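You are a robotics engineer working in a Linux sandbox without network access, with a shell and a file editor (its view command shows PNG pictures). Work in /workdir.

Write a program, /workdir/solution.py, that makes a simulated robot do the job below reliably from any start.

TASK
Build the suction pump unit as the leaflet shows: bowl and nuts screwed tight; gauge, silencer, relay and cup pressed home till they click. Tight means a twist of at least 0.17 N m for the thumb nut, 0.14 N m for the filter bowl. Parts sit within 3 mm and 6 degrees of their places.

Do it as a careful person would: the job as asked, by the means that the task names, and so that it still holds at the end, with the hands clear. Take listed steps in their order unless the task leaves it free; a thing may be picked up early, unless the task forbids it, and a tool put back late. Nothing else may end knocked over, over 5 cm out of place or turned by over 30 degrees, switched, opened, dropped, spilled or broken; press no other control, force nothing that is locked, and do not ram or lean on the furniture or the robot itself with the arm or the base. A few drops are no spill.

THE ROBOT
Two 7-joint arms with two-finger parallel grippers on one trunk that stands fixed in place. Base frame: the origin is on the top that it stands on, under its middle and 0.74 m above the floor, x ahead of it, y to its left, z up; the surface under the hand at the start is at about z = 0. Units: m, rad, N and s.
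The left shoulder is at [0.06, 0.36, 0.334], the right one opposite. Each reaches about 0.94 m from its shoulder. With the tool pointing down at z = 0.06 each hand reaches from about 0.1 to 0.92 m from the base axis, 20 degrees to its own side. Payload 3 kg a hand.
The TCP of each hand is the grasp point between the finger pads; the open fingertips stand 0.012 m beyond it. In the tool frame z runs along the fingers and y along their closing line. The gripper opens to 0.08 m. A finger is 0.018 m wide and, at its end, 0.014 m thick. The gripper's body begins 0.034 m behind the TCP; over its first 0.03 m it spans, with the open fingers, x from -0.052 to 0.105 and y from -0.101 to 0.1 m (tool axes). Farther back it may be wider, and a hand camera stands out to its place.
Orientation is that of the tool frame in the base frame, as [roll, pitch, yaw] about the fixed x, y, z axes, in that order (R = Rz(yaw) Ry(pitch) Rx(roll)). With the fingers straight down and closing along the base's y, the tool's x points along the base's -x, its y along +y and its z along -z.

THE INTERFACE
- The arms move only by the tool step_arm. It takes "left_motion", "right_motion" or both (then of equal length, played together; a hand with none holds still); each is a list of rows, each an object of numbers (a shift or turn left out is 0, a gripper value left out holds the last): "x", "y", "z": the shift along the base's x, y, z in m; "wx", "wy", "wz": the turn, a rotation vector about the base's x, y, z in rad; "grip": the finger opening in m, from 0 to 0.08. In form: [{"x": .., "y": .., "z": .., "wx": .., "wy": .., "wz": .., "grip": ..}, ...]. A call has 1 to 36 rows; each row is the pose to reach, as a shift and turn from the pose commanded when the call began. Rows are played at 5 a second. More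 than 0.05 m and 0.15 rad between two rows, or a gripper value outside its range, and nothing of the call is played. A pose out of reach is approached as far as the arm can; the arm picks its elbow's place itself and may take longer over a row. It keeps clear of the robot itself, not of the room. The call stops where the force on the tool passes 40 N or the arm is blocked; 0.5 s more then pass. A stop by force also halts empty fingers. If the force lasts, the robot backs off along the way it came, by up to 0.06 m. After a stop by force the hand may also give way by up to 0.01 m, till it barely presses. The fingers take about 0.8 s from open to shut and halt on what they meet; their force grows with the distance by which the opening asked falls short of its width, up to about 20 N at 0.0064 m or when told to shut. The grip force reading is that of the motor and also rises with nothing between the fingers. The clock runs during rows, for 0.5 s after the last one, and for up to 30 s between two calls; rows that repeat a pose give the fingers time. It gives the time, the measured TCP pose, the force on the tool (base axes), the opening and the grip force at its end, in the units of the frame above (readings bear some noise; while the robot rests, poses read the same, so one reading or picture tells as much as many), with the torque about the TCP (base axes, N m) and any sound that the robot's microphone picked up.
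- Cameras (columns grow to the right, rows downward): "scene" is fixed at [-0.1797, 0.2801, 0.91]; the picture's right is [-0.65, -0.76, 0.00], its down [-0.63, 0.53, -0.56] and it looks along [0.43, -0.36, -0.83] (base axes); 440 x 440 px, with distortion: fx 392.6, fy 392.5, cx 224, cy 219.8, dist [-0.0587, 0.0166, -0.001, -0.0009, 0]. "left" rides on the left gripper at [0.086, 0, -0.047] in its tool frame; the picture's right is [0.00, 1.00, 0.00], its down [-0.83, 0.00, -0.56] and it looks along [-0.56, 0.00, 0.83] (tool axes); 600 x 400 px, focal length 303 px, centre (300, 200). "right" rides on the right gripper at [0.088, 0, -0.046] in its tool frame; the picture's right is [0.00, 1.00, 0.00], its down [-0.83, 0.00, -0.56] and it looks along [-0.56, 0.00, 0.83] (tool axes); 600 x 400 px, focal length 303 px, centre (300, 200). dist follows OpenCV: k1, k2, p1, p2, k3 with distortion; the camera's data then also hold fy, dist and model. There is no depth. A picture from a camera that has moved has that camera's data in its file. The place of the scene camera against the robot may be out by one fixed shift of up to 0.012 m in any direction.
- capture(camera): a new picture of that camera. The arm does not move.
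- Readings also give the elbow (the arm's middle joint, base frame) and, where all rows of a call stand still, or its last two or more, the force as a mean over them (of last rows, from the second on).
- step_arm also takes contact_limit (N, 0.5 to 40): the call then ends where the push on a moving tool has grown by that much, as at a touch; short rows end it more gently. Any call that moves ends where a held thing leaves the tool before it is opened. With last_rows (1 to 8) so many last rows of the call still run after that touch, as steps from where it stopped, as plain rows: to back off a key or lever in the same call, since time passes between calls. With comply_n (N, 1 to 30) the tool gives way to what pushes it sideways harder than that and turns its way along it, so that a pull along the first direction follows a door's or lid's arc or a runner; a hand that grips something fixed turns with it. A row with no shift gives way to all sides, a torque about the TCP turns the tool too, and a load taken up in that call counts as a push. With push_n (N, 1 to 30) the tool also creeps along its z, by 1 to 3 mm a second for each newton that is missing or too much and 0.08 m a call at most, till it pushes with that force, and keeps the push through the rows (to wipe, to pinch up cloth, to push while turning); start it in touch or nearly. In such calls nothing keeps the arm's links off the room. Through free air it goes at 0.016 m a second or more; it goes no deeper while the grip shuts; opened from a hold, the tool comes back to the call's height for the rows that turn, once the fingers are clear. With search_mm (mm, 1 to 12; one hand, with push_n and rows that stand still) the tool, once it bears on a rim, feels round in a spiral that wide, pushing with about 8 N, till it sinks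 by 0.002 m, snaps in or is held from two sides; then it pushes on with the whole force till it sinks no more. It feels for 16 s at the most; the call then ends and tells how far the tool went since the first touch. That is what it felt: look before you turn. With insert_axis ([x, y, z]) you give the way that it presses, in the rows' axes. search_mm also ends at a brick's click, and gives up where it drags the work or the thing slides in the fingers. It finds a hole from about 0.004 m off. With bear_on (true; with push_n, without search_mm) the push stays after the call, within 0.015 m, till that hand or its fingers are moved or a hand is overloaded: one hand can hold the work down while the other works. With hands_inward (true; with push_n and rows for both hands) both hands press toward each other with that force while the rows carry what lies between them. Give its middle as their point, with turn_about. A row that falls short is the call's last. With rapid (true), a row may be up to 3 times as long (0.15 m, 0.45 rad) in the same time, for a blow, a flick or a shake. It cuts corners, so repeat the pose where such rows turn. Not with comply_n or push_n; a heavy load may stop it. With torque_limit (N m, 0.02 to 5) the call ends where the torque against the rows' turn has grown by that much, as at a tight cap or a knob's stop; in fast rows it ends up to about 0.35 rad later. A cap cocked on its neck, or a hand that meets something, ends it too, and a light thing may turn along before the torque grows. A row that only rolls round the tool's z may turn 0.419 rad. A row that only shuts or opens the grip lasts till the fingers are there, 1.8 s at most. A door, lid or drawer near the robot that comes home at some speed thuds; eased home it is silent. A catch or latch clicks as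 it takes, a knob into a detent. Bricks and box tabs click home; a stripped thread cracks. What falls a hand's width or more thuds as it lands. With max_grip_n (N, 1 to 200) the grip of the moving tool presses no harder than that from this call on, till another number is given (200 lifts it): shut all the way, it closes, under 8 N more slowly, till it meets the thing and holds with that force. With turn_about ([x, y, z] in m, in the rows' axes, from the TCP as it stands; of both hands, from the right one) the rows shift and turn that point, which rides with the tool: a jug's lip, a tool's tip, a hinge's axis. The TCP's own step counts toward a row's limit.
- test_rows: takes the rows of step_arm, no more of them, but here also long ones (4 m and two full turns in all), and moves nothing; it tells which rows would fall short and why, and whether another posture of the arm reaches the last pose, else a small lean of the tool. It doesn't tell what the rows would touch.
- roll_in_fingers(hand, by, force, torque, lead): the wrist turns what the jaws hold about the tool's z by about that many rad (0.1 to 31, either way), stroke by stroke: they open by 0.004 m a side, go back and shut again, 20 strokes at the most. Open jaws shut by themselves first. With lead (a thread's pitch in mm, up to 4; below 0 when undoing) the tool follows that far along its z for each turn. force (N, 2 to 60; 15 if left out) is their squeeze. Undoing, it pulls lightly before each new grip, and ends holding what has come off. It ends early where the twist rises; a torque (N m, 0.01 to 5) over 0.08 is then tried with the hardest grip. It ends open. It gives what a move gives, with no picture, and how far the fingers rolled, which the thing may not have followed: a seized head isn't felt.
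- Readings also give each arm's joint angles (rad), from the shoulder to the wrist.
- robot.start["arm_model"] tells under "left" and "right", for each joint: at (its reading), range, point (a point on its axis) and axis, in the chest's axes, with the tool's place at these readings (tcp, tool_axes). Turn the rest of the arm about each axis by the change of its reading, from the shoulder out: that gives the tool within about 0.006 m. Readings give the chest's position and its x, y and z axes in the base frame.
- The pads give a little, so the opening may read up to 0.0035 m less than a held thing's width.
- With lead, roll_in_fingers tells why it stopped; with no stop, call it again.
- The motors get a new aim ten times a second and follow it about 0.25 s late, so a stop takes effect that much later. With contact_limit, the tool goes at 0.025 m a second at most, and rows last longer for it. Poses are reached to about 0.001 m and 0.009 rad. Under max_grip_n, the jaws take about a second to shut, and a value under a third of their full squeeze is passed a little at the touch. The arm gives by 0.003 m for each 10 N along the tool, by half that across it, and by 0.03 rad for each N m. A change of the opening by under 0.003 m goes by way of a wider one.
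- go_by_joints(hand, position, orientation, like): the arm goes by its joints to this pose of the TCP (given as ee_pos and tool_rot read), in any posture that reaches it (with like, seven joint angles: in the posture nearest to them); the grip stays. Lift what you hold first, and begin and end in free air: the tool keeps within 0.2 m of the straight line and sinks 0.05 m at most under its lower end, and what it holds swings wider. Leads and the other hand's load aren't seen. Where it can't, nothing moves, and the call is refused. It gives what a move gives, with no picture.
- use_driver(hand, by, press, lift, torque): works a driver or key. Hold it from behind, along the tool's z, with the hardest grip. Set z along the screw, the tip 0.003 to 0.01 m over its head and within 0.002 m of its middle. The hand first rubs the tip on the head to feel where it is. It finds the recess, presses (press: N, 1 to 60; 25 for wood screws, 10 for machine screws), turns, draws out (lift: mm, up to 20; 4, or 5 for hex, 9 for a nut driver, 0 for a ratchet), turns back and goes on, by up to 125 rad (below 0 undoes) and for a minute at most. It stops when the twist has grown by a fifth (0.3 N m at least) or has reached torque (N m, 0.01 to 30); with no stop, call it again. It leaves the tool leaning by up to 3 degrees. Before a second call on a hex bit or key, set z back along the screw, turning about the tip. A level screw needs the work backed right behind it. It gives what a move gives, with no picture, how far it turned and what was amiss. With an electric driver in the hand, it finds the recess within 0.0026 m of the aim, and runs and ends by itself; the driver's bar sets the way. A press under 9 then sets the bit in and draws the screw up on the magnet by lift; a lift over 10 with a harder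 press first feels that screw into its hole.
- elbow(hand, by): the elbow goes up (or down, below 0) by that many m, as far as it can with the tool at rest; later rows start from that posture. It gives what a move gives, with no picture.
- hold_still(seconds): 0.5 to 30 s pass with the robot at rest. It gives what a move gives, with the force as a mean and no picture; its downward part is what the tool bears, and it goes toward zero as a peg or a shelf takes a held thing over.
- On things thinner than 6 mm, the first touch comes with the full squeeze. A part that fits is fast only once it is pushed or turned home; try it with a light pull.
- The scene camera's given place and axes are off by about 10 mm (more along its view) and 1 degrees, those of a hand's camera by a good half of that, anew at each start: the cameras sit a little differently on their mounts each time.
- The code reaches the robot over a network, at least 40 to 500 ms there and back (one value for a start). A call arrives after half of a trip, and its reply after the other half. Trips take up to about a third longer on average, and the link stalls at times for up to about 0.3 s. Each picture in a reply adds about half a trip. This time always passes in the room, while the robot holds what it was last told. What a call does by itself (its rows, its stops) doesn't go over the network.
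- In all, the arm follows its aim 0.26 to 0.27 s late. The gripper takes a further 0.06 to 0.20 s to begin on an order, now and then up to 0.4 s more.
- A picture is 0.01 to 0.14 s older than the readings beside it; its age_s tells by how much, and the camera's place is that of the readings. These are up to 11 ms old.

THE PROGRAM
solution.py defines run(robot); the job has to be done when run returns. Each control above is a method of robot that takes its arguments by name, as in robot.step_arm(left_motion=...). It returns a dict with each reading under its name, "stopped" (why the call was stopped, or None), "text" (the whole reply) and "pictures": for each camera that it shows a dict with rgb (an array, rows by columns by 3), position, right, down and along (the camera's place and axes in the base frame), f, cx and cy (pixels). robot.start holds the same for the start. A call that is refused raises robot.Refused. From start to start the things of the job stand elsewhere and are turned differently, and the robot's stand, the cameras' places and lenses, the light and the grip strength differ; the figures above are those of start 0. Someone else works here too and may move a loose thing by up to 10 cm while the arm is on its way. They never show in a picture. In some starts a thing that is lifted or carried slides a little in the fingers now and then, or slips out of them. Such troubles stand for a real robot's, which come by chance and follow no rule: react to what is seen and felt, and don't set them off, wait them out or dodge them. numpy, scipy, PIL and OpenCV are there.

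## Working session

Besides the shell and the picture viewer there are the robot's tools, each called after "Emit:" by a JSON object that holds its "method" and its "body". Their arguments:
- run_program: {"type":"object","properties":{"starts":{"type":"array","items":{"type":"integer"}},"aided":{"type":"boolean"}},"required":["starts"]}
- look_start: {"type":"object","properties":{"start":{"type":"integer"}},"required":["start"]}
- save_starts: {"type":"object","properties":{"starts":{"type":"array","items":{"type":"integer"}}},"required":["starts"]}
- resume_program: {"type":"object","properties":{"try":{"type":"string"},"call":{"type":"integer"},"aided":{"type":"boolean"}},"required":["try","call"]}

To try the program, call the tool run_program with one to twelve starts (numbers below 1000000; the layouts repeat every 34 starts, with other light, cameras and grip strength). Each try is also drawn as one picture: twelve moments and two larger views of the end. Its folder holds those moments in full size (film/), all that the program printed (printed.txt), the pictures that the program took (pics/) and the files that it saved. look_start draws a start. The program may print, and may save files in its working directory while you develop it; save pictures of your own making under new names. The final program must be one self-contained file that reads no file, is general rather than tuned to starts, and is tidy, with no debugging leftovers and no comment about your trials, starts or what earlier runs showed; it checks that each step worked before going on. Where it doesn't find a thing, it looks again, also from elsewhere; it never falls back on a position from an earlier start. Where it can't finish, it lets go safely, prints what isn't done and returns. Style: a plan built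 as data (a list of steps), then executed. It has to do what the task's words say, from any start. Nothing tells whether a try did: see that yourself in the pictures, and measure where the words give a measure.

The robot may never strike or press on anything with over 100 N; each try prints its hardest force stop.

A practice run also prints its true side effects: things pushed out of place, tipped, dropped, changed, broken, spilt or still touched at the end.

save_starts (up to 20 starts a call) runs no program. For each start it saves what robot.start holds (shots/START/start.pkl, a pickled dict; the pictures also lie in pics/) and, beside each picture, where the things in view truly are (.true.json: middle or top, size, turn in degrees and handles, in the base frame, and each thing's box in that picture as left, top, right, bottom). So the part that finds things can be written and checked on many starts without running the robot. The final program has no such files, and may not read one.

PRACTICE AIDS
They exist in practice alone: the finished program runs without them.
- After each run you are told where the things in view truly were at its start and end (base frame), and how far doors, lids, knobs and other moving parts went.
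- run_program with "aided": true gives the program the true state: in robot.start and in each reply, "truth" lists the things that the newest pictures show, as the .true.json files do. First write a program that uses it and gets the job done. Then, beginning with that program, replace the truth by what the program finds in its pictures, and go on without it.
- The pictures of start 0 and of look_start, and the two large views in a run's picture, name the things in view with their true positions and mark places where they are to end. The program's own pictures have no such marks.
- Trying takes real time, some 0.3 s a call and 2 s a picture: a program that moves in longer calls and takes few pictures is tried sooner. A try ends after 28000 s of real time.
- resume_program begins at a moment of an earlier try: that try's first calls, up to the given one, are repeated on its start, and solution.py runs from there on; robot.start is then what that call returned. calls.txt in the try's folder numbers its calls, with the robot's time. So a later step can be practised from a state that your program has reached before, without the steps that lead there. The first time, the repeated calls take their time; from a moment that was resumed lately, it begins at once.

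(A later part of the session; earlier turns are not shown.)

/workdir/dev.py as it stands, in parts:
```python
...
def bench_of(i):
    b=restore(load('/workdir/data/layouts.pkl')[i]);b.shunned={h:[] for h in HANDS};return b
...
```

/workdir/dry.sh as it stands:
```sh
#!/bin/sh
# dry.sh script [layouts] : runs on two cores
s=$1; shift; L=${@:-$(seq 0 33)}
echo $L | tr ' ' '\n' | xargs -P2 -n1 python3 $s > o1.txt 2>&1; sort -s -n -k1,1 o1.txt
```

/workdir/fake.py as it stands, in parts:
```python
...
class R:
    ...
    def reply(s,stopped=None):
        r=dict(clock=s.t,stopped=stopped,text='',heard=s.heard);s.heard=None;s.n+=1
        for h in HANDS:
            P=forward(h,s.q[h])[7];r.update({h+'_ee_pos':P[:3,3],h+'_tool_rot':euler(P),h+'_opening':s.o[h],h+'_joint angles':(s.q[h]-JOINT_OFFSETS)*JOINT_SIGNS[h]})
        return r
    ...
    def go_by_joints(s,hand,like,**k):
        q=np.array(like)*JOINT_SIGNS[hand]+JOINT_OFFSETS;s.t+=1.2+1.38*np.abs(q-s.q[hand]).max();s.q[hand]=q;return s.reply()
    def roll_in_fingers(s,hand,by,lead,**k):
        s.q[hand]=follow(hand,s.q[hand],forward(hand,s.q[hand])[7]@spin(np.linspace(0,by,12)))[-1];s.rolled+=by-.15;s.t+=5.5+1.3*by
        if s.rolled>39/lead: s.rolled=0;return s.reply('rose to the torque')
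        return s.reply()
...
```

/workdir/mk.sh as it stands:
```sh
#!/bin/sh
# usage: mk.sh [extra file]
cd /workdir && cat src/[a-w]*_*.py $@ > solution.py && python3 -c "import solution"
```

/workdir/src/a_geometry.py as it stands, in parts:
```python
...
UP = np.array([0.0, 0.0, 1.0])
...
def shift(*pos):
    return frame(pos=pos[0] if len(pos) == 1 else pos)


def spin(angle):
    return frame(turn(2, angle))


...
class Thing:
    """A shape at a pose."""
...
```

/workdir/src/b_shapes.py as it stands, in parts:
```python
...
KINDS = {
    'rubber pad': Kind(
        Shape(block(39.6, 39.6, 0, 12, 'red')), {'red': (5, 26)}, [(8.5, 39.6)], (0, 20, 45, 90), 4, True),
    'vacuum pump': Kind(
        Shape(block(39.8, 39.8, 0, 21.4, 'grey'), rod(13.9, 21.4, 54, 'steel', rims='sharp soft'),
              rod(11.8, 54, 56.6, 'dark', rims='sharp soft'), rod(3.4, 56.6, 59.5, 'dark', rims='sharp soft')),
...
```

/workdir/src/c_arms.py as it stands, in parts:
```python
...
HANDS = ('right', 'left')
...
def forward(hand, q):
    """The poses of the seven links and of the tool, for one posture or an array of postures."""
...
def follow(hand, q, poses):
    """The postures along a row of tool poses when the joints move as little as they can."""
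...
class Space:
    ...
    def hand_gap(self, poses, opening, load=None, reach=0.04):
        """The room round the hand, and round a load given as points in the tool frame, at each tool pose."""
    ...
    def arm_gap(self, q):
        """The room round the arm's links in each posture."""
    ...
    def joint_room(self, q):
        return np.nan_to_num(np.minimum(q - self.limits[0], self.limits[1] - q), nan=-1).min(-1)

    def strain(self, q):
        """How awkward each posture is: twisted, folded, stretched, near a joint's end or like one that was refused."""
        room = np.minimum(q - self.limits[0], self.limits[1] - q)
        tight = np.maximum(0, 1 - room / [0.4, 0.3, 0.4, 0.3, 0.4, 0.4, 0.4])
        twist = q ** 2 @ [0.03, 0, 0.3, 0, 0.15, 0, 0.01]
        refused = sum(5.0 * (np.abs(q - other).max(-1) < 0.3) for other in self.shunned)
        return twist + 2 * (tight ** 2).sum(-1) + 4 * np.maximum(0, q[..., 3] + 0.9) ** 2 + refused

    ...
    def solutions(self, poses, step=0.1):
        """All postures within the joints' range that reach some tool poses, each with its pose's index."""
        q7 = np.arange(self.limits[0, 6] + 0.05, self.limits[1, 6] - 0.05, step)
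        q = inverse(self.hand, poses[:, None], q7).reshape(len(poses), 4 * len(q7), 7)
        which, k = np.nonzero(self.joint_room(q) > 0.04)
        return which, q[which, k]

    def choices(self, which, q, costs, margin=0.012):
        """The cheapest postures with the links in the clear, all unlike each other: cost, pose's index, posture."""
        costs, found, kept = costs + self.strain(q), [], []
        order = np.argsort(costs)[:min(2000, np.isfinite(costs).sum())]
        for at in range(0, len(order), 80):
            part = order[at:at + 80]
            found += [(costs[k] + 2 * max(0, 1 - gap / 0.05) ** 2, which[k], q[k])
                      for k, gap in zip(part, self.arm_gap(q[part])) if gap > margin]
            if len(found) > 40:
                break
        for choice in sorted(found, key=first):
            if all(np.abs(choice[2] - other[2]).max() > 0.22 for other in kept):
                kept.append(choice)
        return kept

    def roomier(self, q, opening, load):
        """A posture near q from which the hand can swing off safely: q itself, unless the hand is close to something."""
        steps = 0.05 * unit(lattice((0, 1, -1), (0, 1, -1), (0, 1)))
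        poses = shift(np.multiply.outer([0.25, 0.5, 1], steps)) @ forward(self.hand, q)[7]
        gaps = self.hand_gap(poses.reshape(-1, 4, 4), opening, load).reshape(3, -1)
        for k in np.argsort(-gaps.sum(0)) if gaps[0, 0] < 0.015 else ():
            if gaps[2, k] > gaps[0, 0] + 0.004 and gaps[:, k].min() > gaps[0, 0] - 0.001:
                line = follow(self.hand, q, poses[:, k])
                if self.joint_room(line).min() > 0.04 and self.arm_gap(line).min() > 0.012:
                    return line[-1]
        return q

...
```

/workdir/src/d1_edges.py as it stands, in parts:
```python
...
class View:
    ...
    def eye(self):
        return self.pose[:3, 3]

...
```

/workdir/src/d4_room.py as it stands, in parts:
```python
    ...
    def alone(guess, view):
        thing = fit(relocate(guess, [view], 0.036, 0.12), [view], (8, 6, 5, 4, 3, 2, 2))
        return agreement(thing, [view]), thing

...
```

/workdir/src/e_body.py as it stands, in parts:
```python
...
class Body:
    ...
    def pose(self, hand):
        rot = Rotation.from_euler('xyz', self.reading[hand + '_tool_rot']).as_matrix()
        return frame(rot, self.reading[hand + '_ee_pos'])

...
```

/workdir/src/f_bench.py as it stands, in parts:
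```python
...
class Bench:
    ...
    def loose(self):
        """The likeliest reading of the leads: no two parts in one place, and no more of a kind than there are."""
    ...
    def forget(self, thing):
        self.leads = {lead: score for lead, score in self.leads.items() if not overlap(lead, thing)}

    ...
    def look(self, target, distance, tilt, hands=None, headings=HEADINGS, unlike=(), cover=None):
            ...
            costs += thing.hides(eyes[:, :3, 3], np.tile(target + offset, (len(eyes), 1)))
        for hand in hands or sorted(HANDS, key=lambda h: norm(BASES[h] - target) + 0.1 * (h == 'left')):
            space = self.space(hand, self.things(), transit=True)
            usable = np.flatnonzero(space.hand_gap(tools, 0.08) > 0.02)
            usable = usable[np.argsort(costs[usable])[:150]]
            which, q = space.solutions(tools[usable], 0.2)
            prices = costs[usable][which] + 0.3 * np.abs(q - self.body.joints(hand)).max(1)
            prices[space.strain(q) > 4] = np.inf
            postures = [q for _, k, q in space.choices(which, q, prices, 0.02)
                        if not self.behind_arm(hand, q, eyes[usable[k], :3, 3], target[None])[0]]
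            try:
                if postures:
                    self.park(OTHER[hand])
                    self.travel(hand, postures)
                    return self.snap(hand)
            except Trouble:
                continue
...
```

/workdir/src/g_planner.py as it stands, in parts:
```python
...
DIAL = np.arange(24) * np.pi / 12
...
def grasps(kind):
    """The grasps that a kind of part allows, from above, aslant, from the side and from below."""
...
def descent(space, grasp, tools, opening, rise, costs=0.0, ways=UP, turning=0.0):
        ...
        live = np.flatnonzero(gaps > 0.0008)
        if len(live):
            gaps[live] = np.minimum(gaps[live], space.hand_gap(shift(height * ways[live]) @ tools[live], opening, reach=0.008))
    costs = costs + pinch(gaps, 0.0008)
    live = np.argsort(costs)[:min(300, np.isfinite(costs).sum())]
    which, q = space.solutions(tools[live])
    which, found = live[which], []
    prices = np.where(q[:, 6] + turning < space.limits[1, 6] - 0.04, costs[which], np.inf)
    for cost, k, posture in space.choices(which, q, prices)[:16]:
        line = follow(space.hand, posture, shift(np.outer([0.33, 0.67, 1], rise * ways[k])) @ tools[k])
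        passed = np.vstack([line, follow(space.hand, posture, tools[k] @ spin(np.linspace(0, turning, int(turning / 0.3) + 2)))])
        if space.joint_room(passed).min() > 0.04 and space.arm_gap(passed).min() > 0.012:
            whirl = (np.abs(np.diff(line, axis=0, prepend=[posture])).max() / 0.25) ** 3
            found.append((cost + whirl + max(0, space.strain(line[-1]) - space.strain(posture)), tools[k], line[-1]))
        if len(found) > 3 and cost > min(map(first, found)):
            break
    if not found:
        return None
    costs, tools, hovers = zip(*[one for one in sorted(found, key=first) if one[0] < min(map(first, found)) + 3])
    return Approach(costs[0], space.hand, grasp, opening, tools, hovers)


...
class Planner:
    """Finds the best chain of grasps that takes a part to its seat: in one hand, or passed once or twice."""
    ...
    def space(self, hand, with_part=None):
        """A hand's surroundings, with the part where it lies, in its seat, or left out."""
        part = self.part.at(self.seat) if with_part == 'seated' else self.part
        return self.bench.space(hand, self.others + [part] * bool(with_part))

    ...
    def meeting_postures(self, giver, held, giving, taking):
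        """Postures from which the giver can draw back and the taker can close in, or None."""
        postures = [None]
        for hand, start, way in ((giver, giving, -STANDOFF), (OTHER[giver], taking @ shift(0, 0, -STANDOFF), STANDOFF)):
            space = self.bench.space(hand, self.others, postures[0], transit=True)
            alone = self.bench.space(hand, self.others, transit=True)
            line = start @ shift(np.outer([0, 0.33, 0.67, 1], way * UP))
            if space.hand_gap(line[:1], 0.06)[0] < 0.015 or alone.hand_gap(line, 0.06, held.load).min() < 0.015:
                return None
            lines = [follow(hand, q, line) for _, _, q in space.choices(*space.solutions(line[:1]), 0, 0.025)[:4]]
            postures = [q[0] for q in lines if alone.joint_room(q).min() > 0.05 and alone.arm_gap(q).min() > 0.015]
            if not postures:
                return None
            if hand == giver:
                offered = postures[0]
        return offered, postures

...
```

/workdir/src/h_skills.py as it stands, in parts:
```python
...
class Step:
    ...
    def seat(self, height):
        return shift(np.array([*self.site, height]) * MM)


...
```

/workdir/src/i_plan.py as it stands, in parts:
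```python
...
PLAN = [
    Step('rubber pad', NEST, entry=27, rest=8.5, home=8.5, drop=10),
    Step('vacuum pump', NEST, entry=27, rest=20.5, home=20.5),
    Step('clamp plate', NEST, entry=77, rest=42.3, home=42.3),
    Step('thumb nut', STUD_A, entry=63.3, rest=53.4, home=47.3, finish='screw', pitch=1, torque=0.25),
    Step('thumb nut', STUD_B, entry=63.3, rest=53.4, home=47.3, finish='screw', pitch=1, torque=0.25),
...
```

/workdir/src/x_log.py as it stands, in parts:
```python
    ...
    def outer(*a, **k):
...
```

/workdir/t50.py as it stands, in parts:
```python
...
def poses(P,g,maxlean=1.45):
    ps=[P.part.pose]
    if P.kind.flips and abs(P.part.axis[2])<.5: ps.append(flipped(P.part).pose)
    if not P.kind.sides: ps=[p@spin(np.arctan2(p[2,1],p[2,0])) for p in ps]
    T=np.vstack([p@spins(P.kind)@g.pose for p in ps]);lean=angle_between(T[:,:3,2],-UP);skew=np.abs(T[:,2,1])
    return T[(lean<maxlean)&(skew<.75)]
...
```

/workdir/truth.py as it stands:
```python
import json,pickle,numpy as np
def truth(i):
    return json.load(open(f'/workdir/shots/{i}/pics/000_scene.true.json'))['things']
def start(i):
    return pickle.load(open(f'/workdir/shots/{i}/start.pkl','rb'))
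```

```bash
cd /workdir && cat > t59.py <<'EOF'
from dev import *
b=bench_of(3)
for s in PLAN[:8]:
    b.forget([t for t in b.loose() if t.name==s.part][0]);b.fitted.append(Thing(s.part,KINDS[s.part].shape,s.seat(s.home)))
P=Planner(b,b.fitted[-1],b.chassis.pose@s.seat(s.home));print(P.seat[:3,3])
for g in [g for g in grasps(P.kind) if g.slant < 0.1 and g.cost < 0.25]:
  for h in HANDS:
    sp=P.space(h);T=P.seat@spin(DIAL)@g.pose;gap=sp.hand_gap(T,.0307,reach=.008);print(h,g.pose[2,3],np.round(gap*1e3).astype(int))
    w,q=sp.solutions(T);print(len(q),len(q) and sp.arm_gap(q).max(), len(q) and np.unique(w[sp.arm_gap(q)>.012]))
EOF
python3 t59.py
```

```text
[ 0.266 -0.451  0.067]
right 0.011 [2 2 2 2 2 2 2 2 2 2 2 2 2 2 2 2 2 2 2 2 2 2 2 2]
879 0.08927821052074432 [ 0  1  2  3  4  5  6  7  8  9 10 11 12 13 14 15 16 17 18 19 20 21 22 23]
left 0.011 [2 2 2 2 2 2 2 2 2 2 2 2 2 2 2 2 2 2 2 2 2 2 2 2]
0 0 0
right 0.014 [3 3 3 3 3 3 3 3 3 3 3 3 3 3 3 3 3 3 3 3 3 3 3 3]
871 0.08964793813228607 [ 0  1  2  3  4  5  6  7  8  9 10 11 12 13 14 15 16 17 18 19 20 21 22 23]
left 0.014 [3 3 3 3 3 3 3 3 3 3 3 3 3 3 3 3 3 3 3 3 3 3 3 3]
0 0 0
right 0.017 [5 5 5 5 5 5 5 5 5 5 5 5 5 5 5 5 5 5 5 5 5 5 5 5]
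858 0.08797429391152665 [ 0  1  2  3  4  5  6  7  8  9 10 11 12 13 14 15 16 17 18 19 20 21 22 23]
left 0.017 [5 5 5 5 5 5 5 5 5 5 5 5 5 5 5 5 5 5 5 5 5 5 5 5]
0 0 0
```

```bash
cd /workdir && cat >> t59.py <<'EOF'
sp=P.space('right');w,q=sp.solutions(T)
for c,k,p in sp.choices(w,q,np.where(q[:,6]+.5<2.03,0,np.inf))[:7]:
    line=follow('right',p,shift(np.outer([.33,.67,1],.05*UP))@T[k]);roll=follow('right',p,T[k]@spin(np.linspace(0,.5,3)))
    print('%.1f'%c,p,line[-1],roll[-1],sp.arm_gap(line).min().round(3))
EOF
python3 t59.py | tail -7
```

```text
left 0.017 [5 5 5 5 5 5 5 5 5 5 5 5 5 5 5 5 5 5 5 5 5 5 5 5]
0 0 0
1.6 [ 0.449  0.214 -1.064 -2.776 -2.509  3.461 -0.098] [ 1.405  0.095 -1.896 -2.73  -2.932  3.592  0.433] [ 0.561  0.25  -1.207 -2.802 -2.374  3.481  0.241] 0.045
1.6 [ 0.477  0.222 -1.1   -2.782 -2.477  3.465 -0.398] [ 1.351  0.119 -1.86  -2.735 -2.88   3.596  0.105] [ 0.587  0.262 -1.241 -2.81  -2.338  3.488 -0.063] 0.043
1.6 [ 0.467  0.219 -1.086 -2.779 -2.489  3.463  0.402] [ 1.371  0.109 -1.873 -2.733 -2.901  3.594  0.918] [ 0.577  0.257 -1.228 -2.807 -2.351  3.485  0.738] 0.036
1.6 [ 0.46   0.217 -1.078 -2.778 -2.497  3.463 -0.898] [ 1.384  0.104 -1.882 -2.732 -2.914  3.593 -0.376] [ 0.571  0.254 -1.22  -2.805 -2.36   3.484 -0.561] 0.044
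1.6 [ 0.456  0.216 -1.072 -2.777 -2.502  3.462  1.202] [ 1.392  0.1   -1.888 -2.731 -2.921  3.593  1.728] [ 0.567  0.253 -1.215 -2.804 -2.365  3.483  1.54 ] 0.038Traceback (most recent call last):
  File "/workdir/t59.py", line 13, in <module>
    print('%.1f'%c,p,line[-1],roll[-1],sp.arm_gap(line).min().round(3))
                                       ~~~~~~~~~~^^^^^^
  File "/workdir/src/c_arms.py", line 188, in arm_gap
    self.tree.query(balls[:, far], distance_upper_bound=0.1)[0] - BALL_RADII[far] - 0.003,
    ~~~~~~~~~~~~~~~^^^^^^^^^^^^^^^^^^^^^^^^^^^^^^^^^^^^^^^^^
  File "scipy/spatial/_ckdtree.pyx", line 794, in scipy.spatial._ckdtree.cKDTree.query
ValueError: 'x' must be finite, check for nan or inf values
```

```bash
cd /workdir && python3 - <<'EOF'
def sub(f,a,b,n=1):
    s=open(f).read(); assert s.count(a)>=1,(f,a); open(f,'w').write(s.replace(a,b,n))
s=open('src/c_arms.py').read();a=s.index("    def choices(");b=s.index("    def roomier(")
s=s[:a]+'''    def choices(self, which, q, costs, count, margin=0.012):
        """So many cheap postures with the links in the clear, all unlike each other: cost, pose's index, posture.

        Of those that differ only in the last joint, two are taken.
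        """
        costs, kept = costs + self.strain(q), []
        waiting = np.argsort(costs)[:np.isfinite(costs).sum()]
        for _ in range(25):
            if not len(waiting) or len(kept) >= 2 * count:
                break
            batch, waiting = waiting[:80], waiting[80:]
            gaps = self.arm_gap(q[batch])
            costs[batch] += np.where(gaps > margin, 2 * np.maximum(0, 1 - gaps / 0.05) ** 2, np.inf)
            batch = batch[np.argsort(costs[batch])[:(gaps > margin).sum()]]
            while len(batch):
                best = q[batch[0]]
                joints = 6 if any(np.abs(best - q[k])[:6].max() < 0.2 for k in kept) else 7
                kept.append(batch[0])
                batch, waiting = (some[np.abs(q[some] - best)[:, :joints].max(1) > 0.2] for some in (batch, waiting))
        return sorted(((costs[k], which[k], q[k]) for k in kept), key=first)[:count]

'''+s[b:]
open('src/c_arms.py','w').write(s)
sub('src/c_arms.py',"len(kept) >= 2 * count","len(kept) > count + 3")
sub('src/g_planner.py',"space.choices(which, q, prices)[:16]","space.choices(which, q, prices, 16)")
sub('src/g_planner.py',"space.choices(*space.solutions(line[:1]), 0, 0.025)[:4]","space.choices(*space.solutions(line[:1]), 0, 4, 0.025)")
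sub('src/f_bench.py',"space.choices(which, q, prices, 0.02)","space.choices(which, q, prices, 10, 0.02)")
sub('src/g_planner.py',"            whirl = (np.abs(np.diff(line, axis=0, prepend=[posture])).max() / 0.25) ** 3\n","            whirl = min(5, (np.abs(np.diff(line, axis=0, prepend=[posture])).max() / 0.25) ** 3)\n")
EOF
python3 fake.py 3 7 | cut -c1-300;  (timeout 540 ./dry.sh fake.py $(seq 0 16) | cut -c1-420)
```

```text
wall -0.7890000000000563 chassis [ 0.314 -0.362  0.041]
7 best thumb nut [329. -28.  14.] t0 ['L15/17 t15(0.9)', 'L15/17 t15(0.9)'] []
7 best thumb nut [329. -28. 112.] t0 ['L15/17 t15(0.9)'] []
[ 2.225 -0.154 -2.541 -2.73   2.84   3.438  1.311] [-0.     0.     0.049  0.     0.     0.   ] [[ 2.186 -0.137 -2.515 -2.728  2.879  3.454  1.261]
 [ 2.151 -0.118 -2.493 -2.727  2.919  3.47   1.21 ]
 [ 2.119 -0.098 -2.474 -2.726  2.961  3.485  1.157]
 [ 2.091 -0.077 -2.461 -2.725  3.003  3.501  1.103]
 [ 2.068 -0.056 -2.452 -2.724  3.044  3.517  1.05 ]
 [ 2.05  -0.034 -2.448 -2.724  3.085  3.534  0.999]
 [ 2.037 -0.011 -2.448 -2.724  3.123  3.55   0.95 ]
 [ 2.029  0.011 -2.452 -2.724  3.159  3.568  0.905]
 [ 2.025  0.034 -2.46  -2.724  3.191  3.586  0.864]]
3 cpu4 sim382 calls79 routes8/0(0s) LIMIT(7 -0.33)
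0 cpu64 sim2074 calls556 routes109/4(5s) room0 !!0:the left arm found no way room0 room9
1 cpu51 sim1911 calls501 routes92/0(2s) room5 room9
2 cpu29 sim1819 calls456 routes81/0(2s)
3 cpu50 sim1856 calls477 routes71/0(2s) LIMIT(7 -0.33)
4 cpu36 sim1847 calls470 routes90/0(1s)
5 cpu41 sim2513 calls617 routes76/0(1s)
6 cpu104 sim899 calls217 routes47/0(0s) room5 !!5:the hands have no room at the valve coil room5 !!5:the hands have no room at the valve coil room5 !!5:the hands have no room at the valve coil room5 !!5:the hands have no room at the valve coil room5 !!5:the hands have no room at the valve coil room5 !!5:the hands have no room at the valve coil
7 cpu57 sim1861 calls468 routes83/3(3s) room12
8 cpu46 sim1935 calls497 routes87/0(2s)
9 cpu41 sim1712 calls422 routes72/0(1s)
10 cpu52 sim1947 calls508 routes96/0(2s) room5 room9
11 cpu60 sim1935 calls493 routes93/0(2s) JUMP(0 1.0) room3 room5 room6
12 cpu47 sim2610 calls648 routes82/5(4s)
13 cpu33 sim1756 calls439 routes78/0(2s)
14 cpu77 sim2000 calls513 routes93/0(2s) room11 room12
15 cpu37 sim1668 calls404 routes63/0(2s) room0 JUMP(8 1.1) LIMIT(8 -0.15)
16 cpu58 sim1864 calls475 routes86/0(2s) room6
```

```bash
cd /workdir && python3 - <<'EOF'
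def sub(f,a,b,n=1):
    s=open(f).read(); assert s.count(a)>=1,(f,a); open(f,'w').write(s.replace(a,b,n))
sub('src/g_planner.py',"""        passed = np.vstack([line, follow(space.hand, posture, tools[k] @ spin(np.linspace(0, turning, int(turning / 0.3) + 2)))])
        if space.joint_room(passed).min() > 0.04 and space.arm_gap(passed).min() > 0.012:
""","""        rolled = follow(space.hand, posture + turning * np.eye(7)[6], tools[k] @ spin(np.arange(turning, -0.01, -0.3)))
        if space.allows(np.vstack([line, rolled])):
""")
sub('src/c_arms.py',"""    def strain(self, q):""","""    def allows(self, postures):
        return self.joint_room(postures).min() > 0.04 and self.arm_gap(postures).min() > 0.012

    def strain(self, q):""")
sub('src/c_arms.py',"""                line = follow(self.hand, q, poses[:, k])
                if self.joint_room(line).min() > 0.04 and self.arm_gap(line).min() > 0.012:
""","""                if self.allows(line := follow(self.hand, q, poses[:, k])):
""")
sub('src/g_planner.py',"[q[0] for q in lines if alone.joint_room(q).min() > 0.05 and alone.arm_gap(q).min() > 0.015]","[q[0] for q in lines if alone.allows(q)]")
sub('fake.py',"s.q[hand]=follow(hand,s.q[hand],forward(hand,s.q[hand])[7]@spin(np.linspace(0,by,12)))[-1];","s.q0=s.q[hand] if s.q0 is None else s.q0;s.q[hand]=s.q0+by*np.eye(7)[6];")
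sub('fake.py',"s.q[hand]=q;return s.reply()","s.q[hand]=q;s.q0=None;return s.reply()")
EOF
(timeout 575 ./dry.sh fake.py 3 15 $(seq 17 33) | cut -c1-330); sort -n o1.txt | wc -l
```

```text
3 cpu48 sim1854 calls476 routes71/0(2s)
15 cpu31 sim1667 calls404 routes63/0(1s) room0
17 cpu35 sim1746 calls434 routes80/0(1s) room11
18 cpu43 sim1845 calls462 routes81/0(1s)
19 cpu42 sim2601 calls659 routes78/1(3s)
20 cpu85 sim1648 calls388 routes81/0(1s) room9 room9 !!9:the hands have no room at the bronze silencer room9 !!9:the hands have no room at the bronze silencer room9 !!9:the hands have no room at the bronze silencer room9 !!9:the hands have no room at the bronze silencer room9 !!9:the hands have no room at the bronze silencer roo
21 cpu90 sim2189 calls572 routes93/0(3s) room0 room4 room4 room11 LIMIT(11 -0.04) LIMIT(11 -0.05) LIMIT(11 -0.05)
22 cpu50 sim2659 calls665 routes87/0(1s) room9
23 cpu43 sim1875 calls477 routes83/0(2s) room10
24 cpu62 sim2009 calls525 routes101/0(2s) room6 room9 room11
25 cpu48 sim1905 calls492 routes77/0(2s) room7 room9
26 cpu22 sim1433 calls358 routes47/0(1s) LIMIT(6 -0.07) JUMP(6 1.0) LIMIT(6 -0.13) !!7:there is no room to turn the thumb nut !!7:there is no room to turn the thumb nut !!7:there is no room to turn the thumb nut !!7:there is no room to turn the thumb nut !!7:there is no room to turn the thumb nut !!7:there is no room to turn the
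27 cpu27 sim1720 calls426 routes79/0(1s)
28 cpu51 sim1931 calls501 routes91/1(2s) room5
29 cpu38 sim1801 calls455 routes82/0(2s) room3
30 cpu43 sim1915 calls488 routes85/0(2s) room11
31 cpu29 sim1749 calls437 routes79/0(1s)
32 cpu33 sim1826 calls460 routes83/0(1s)
33 cpu32 sim1761 calls442 routes82/0(1s) room0
19
```

```bash
cd /workdir
./mk.sh src/x_log.py
```

```text
(no output)
```

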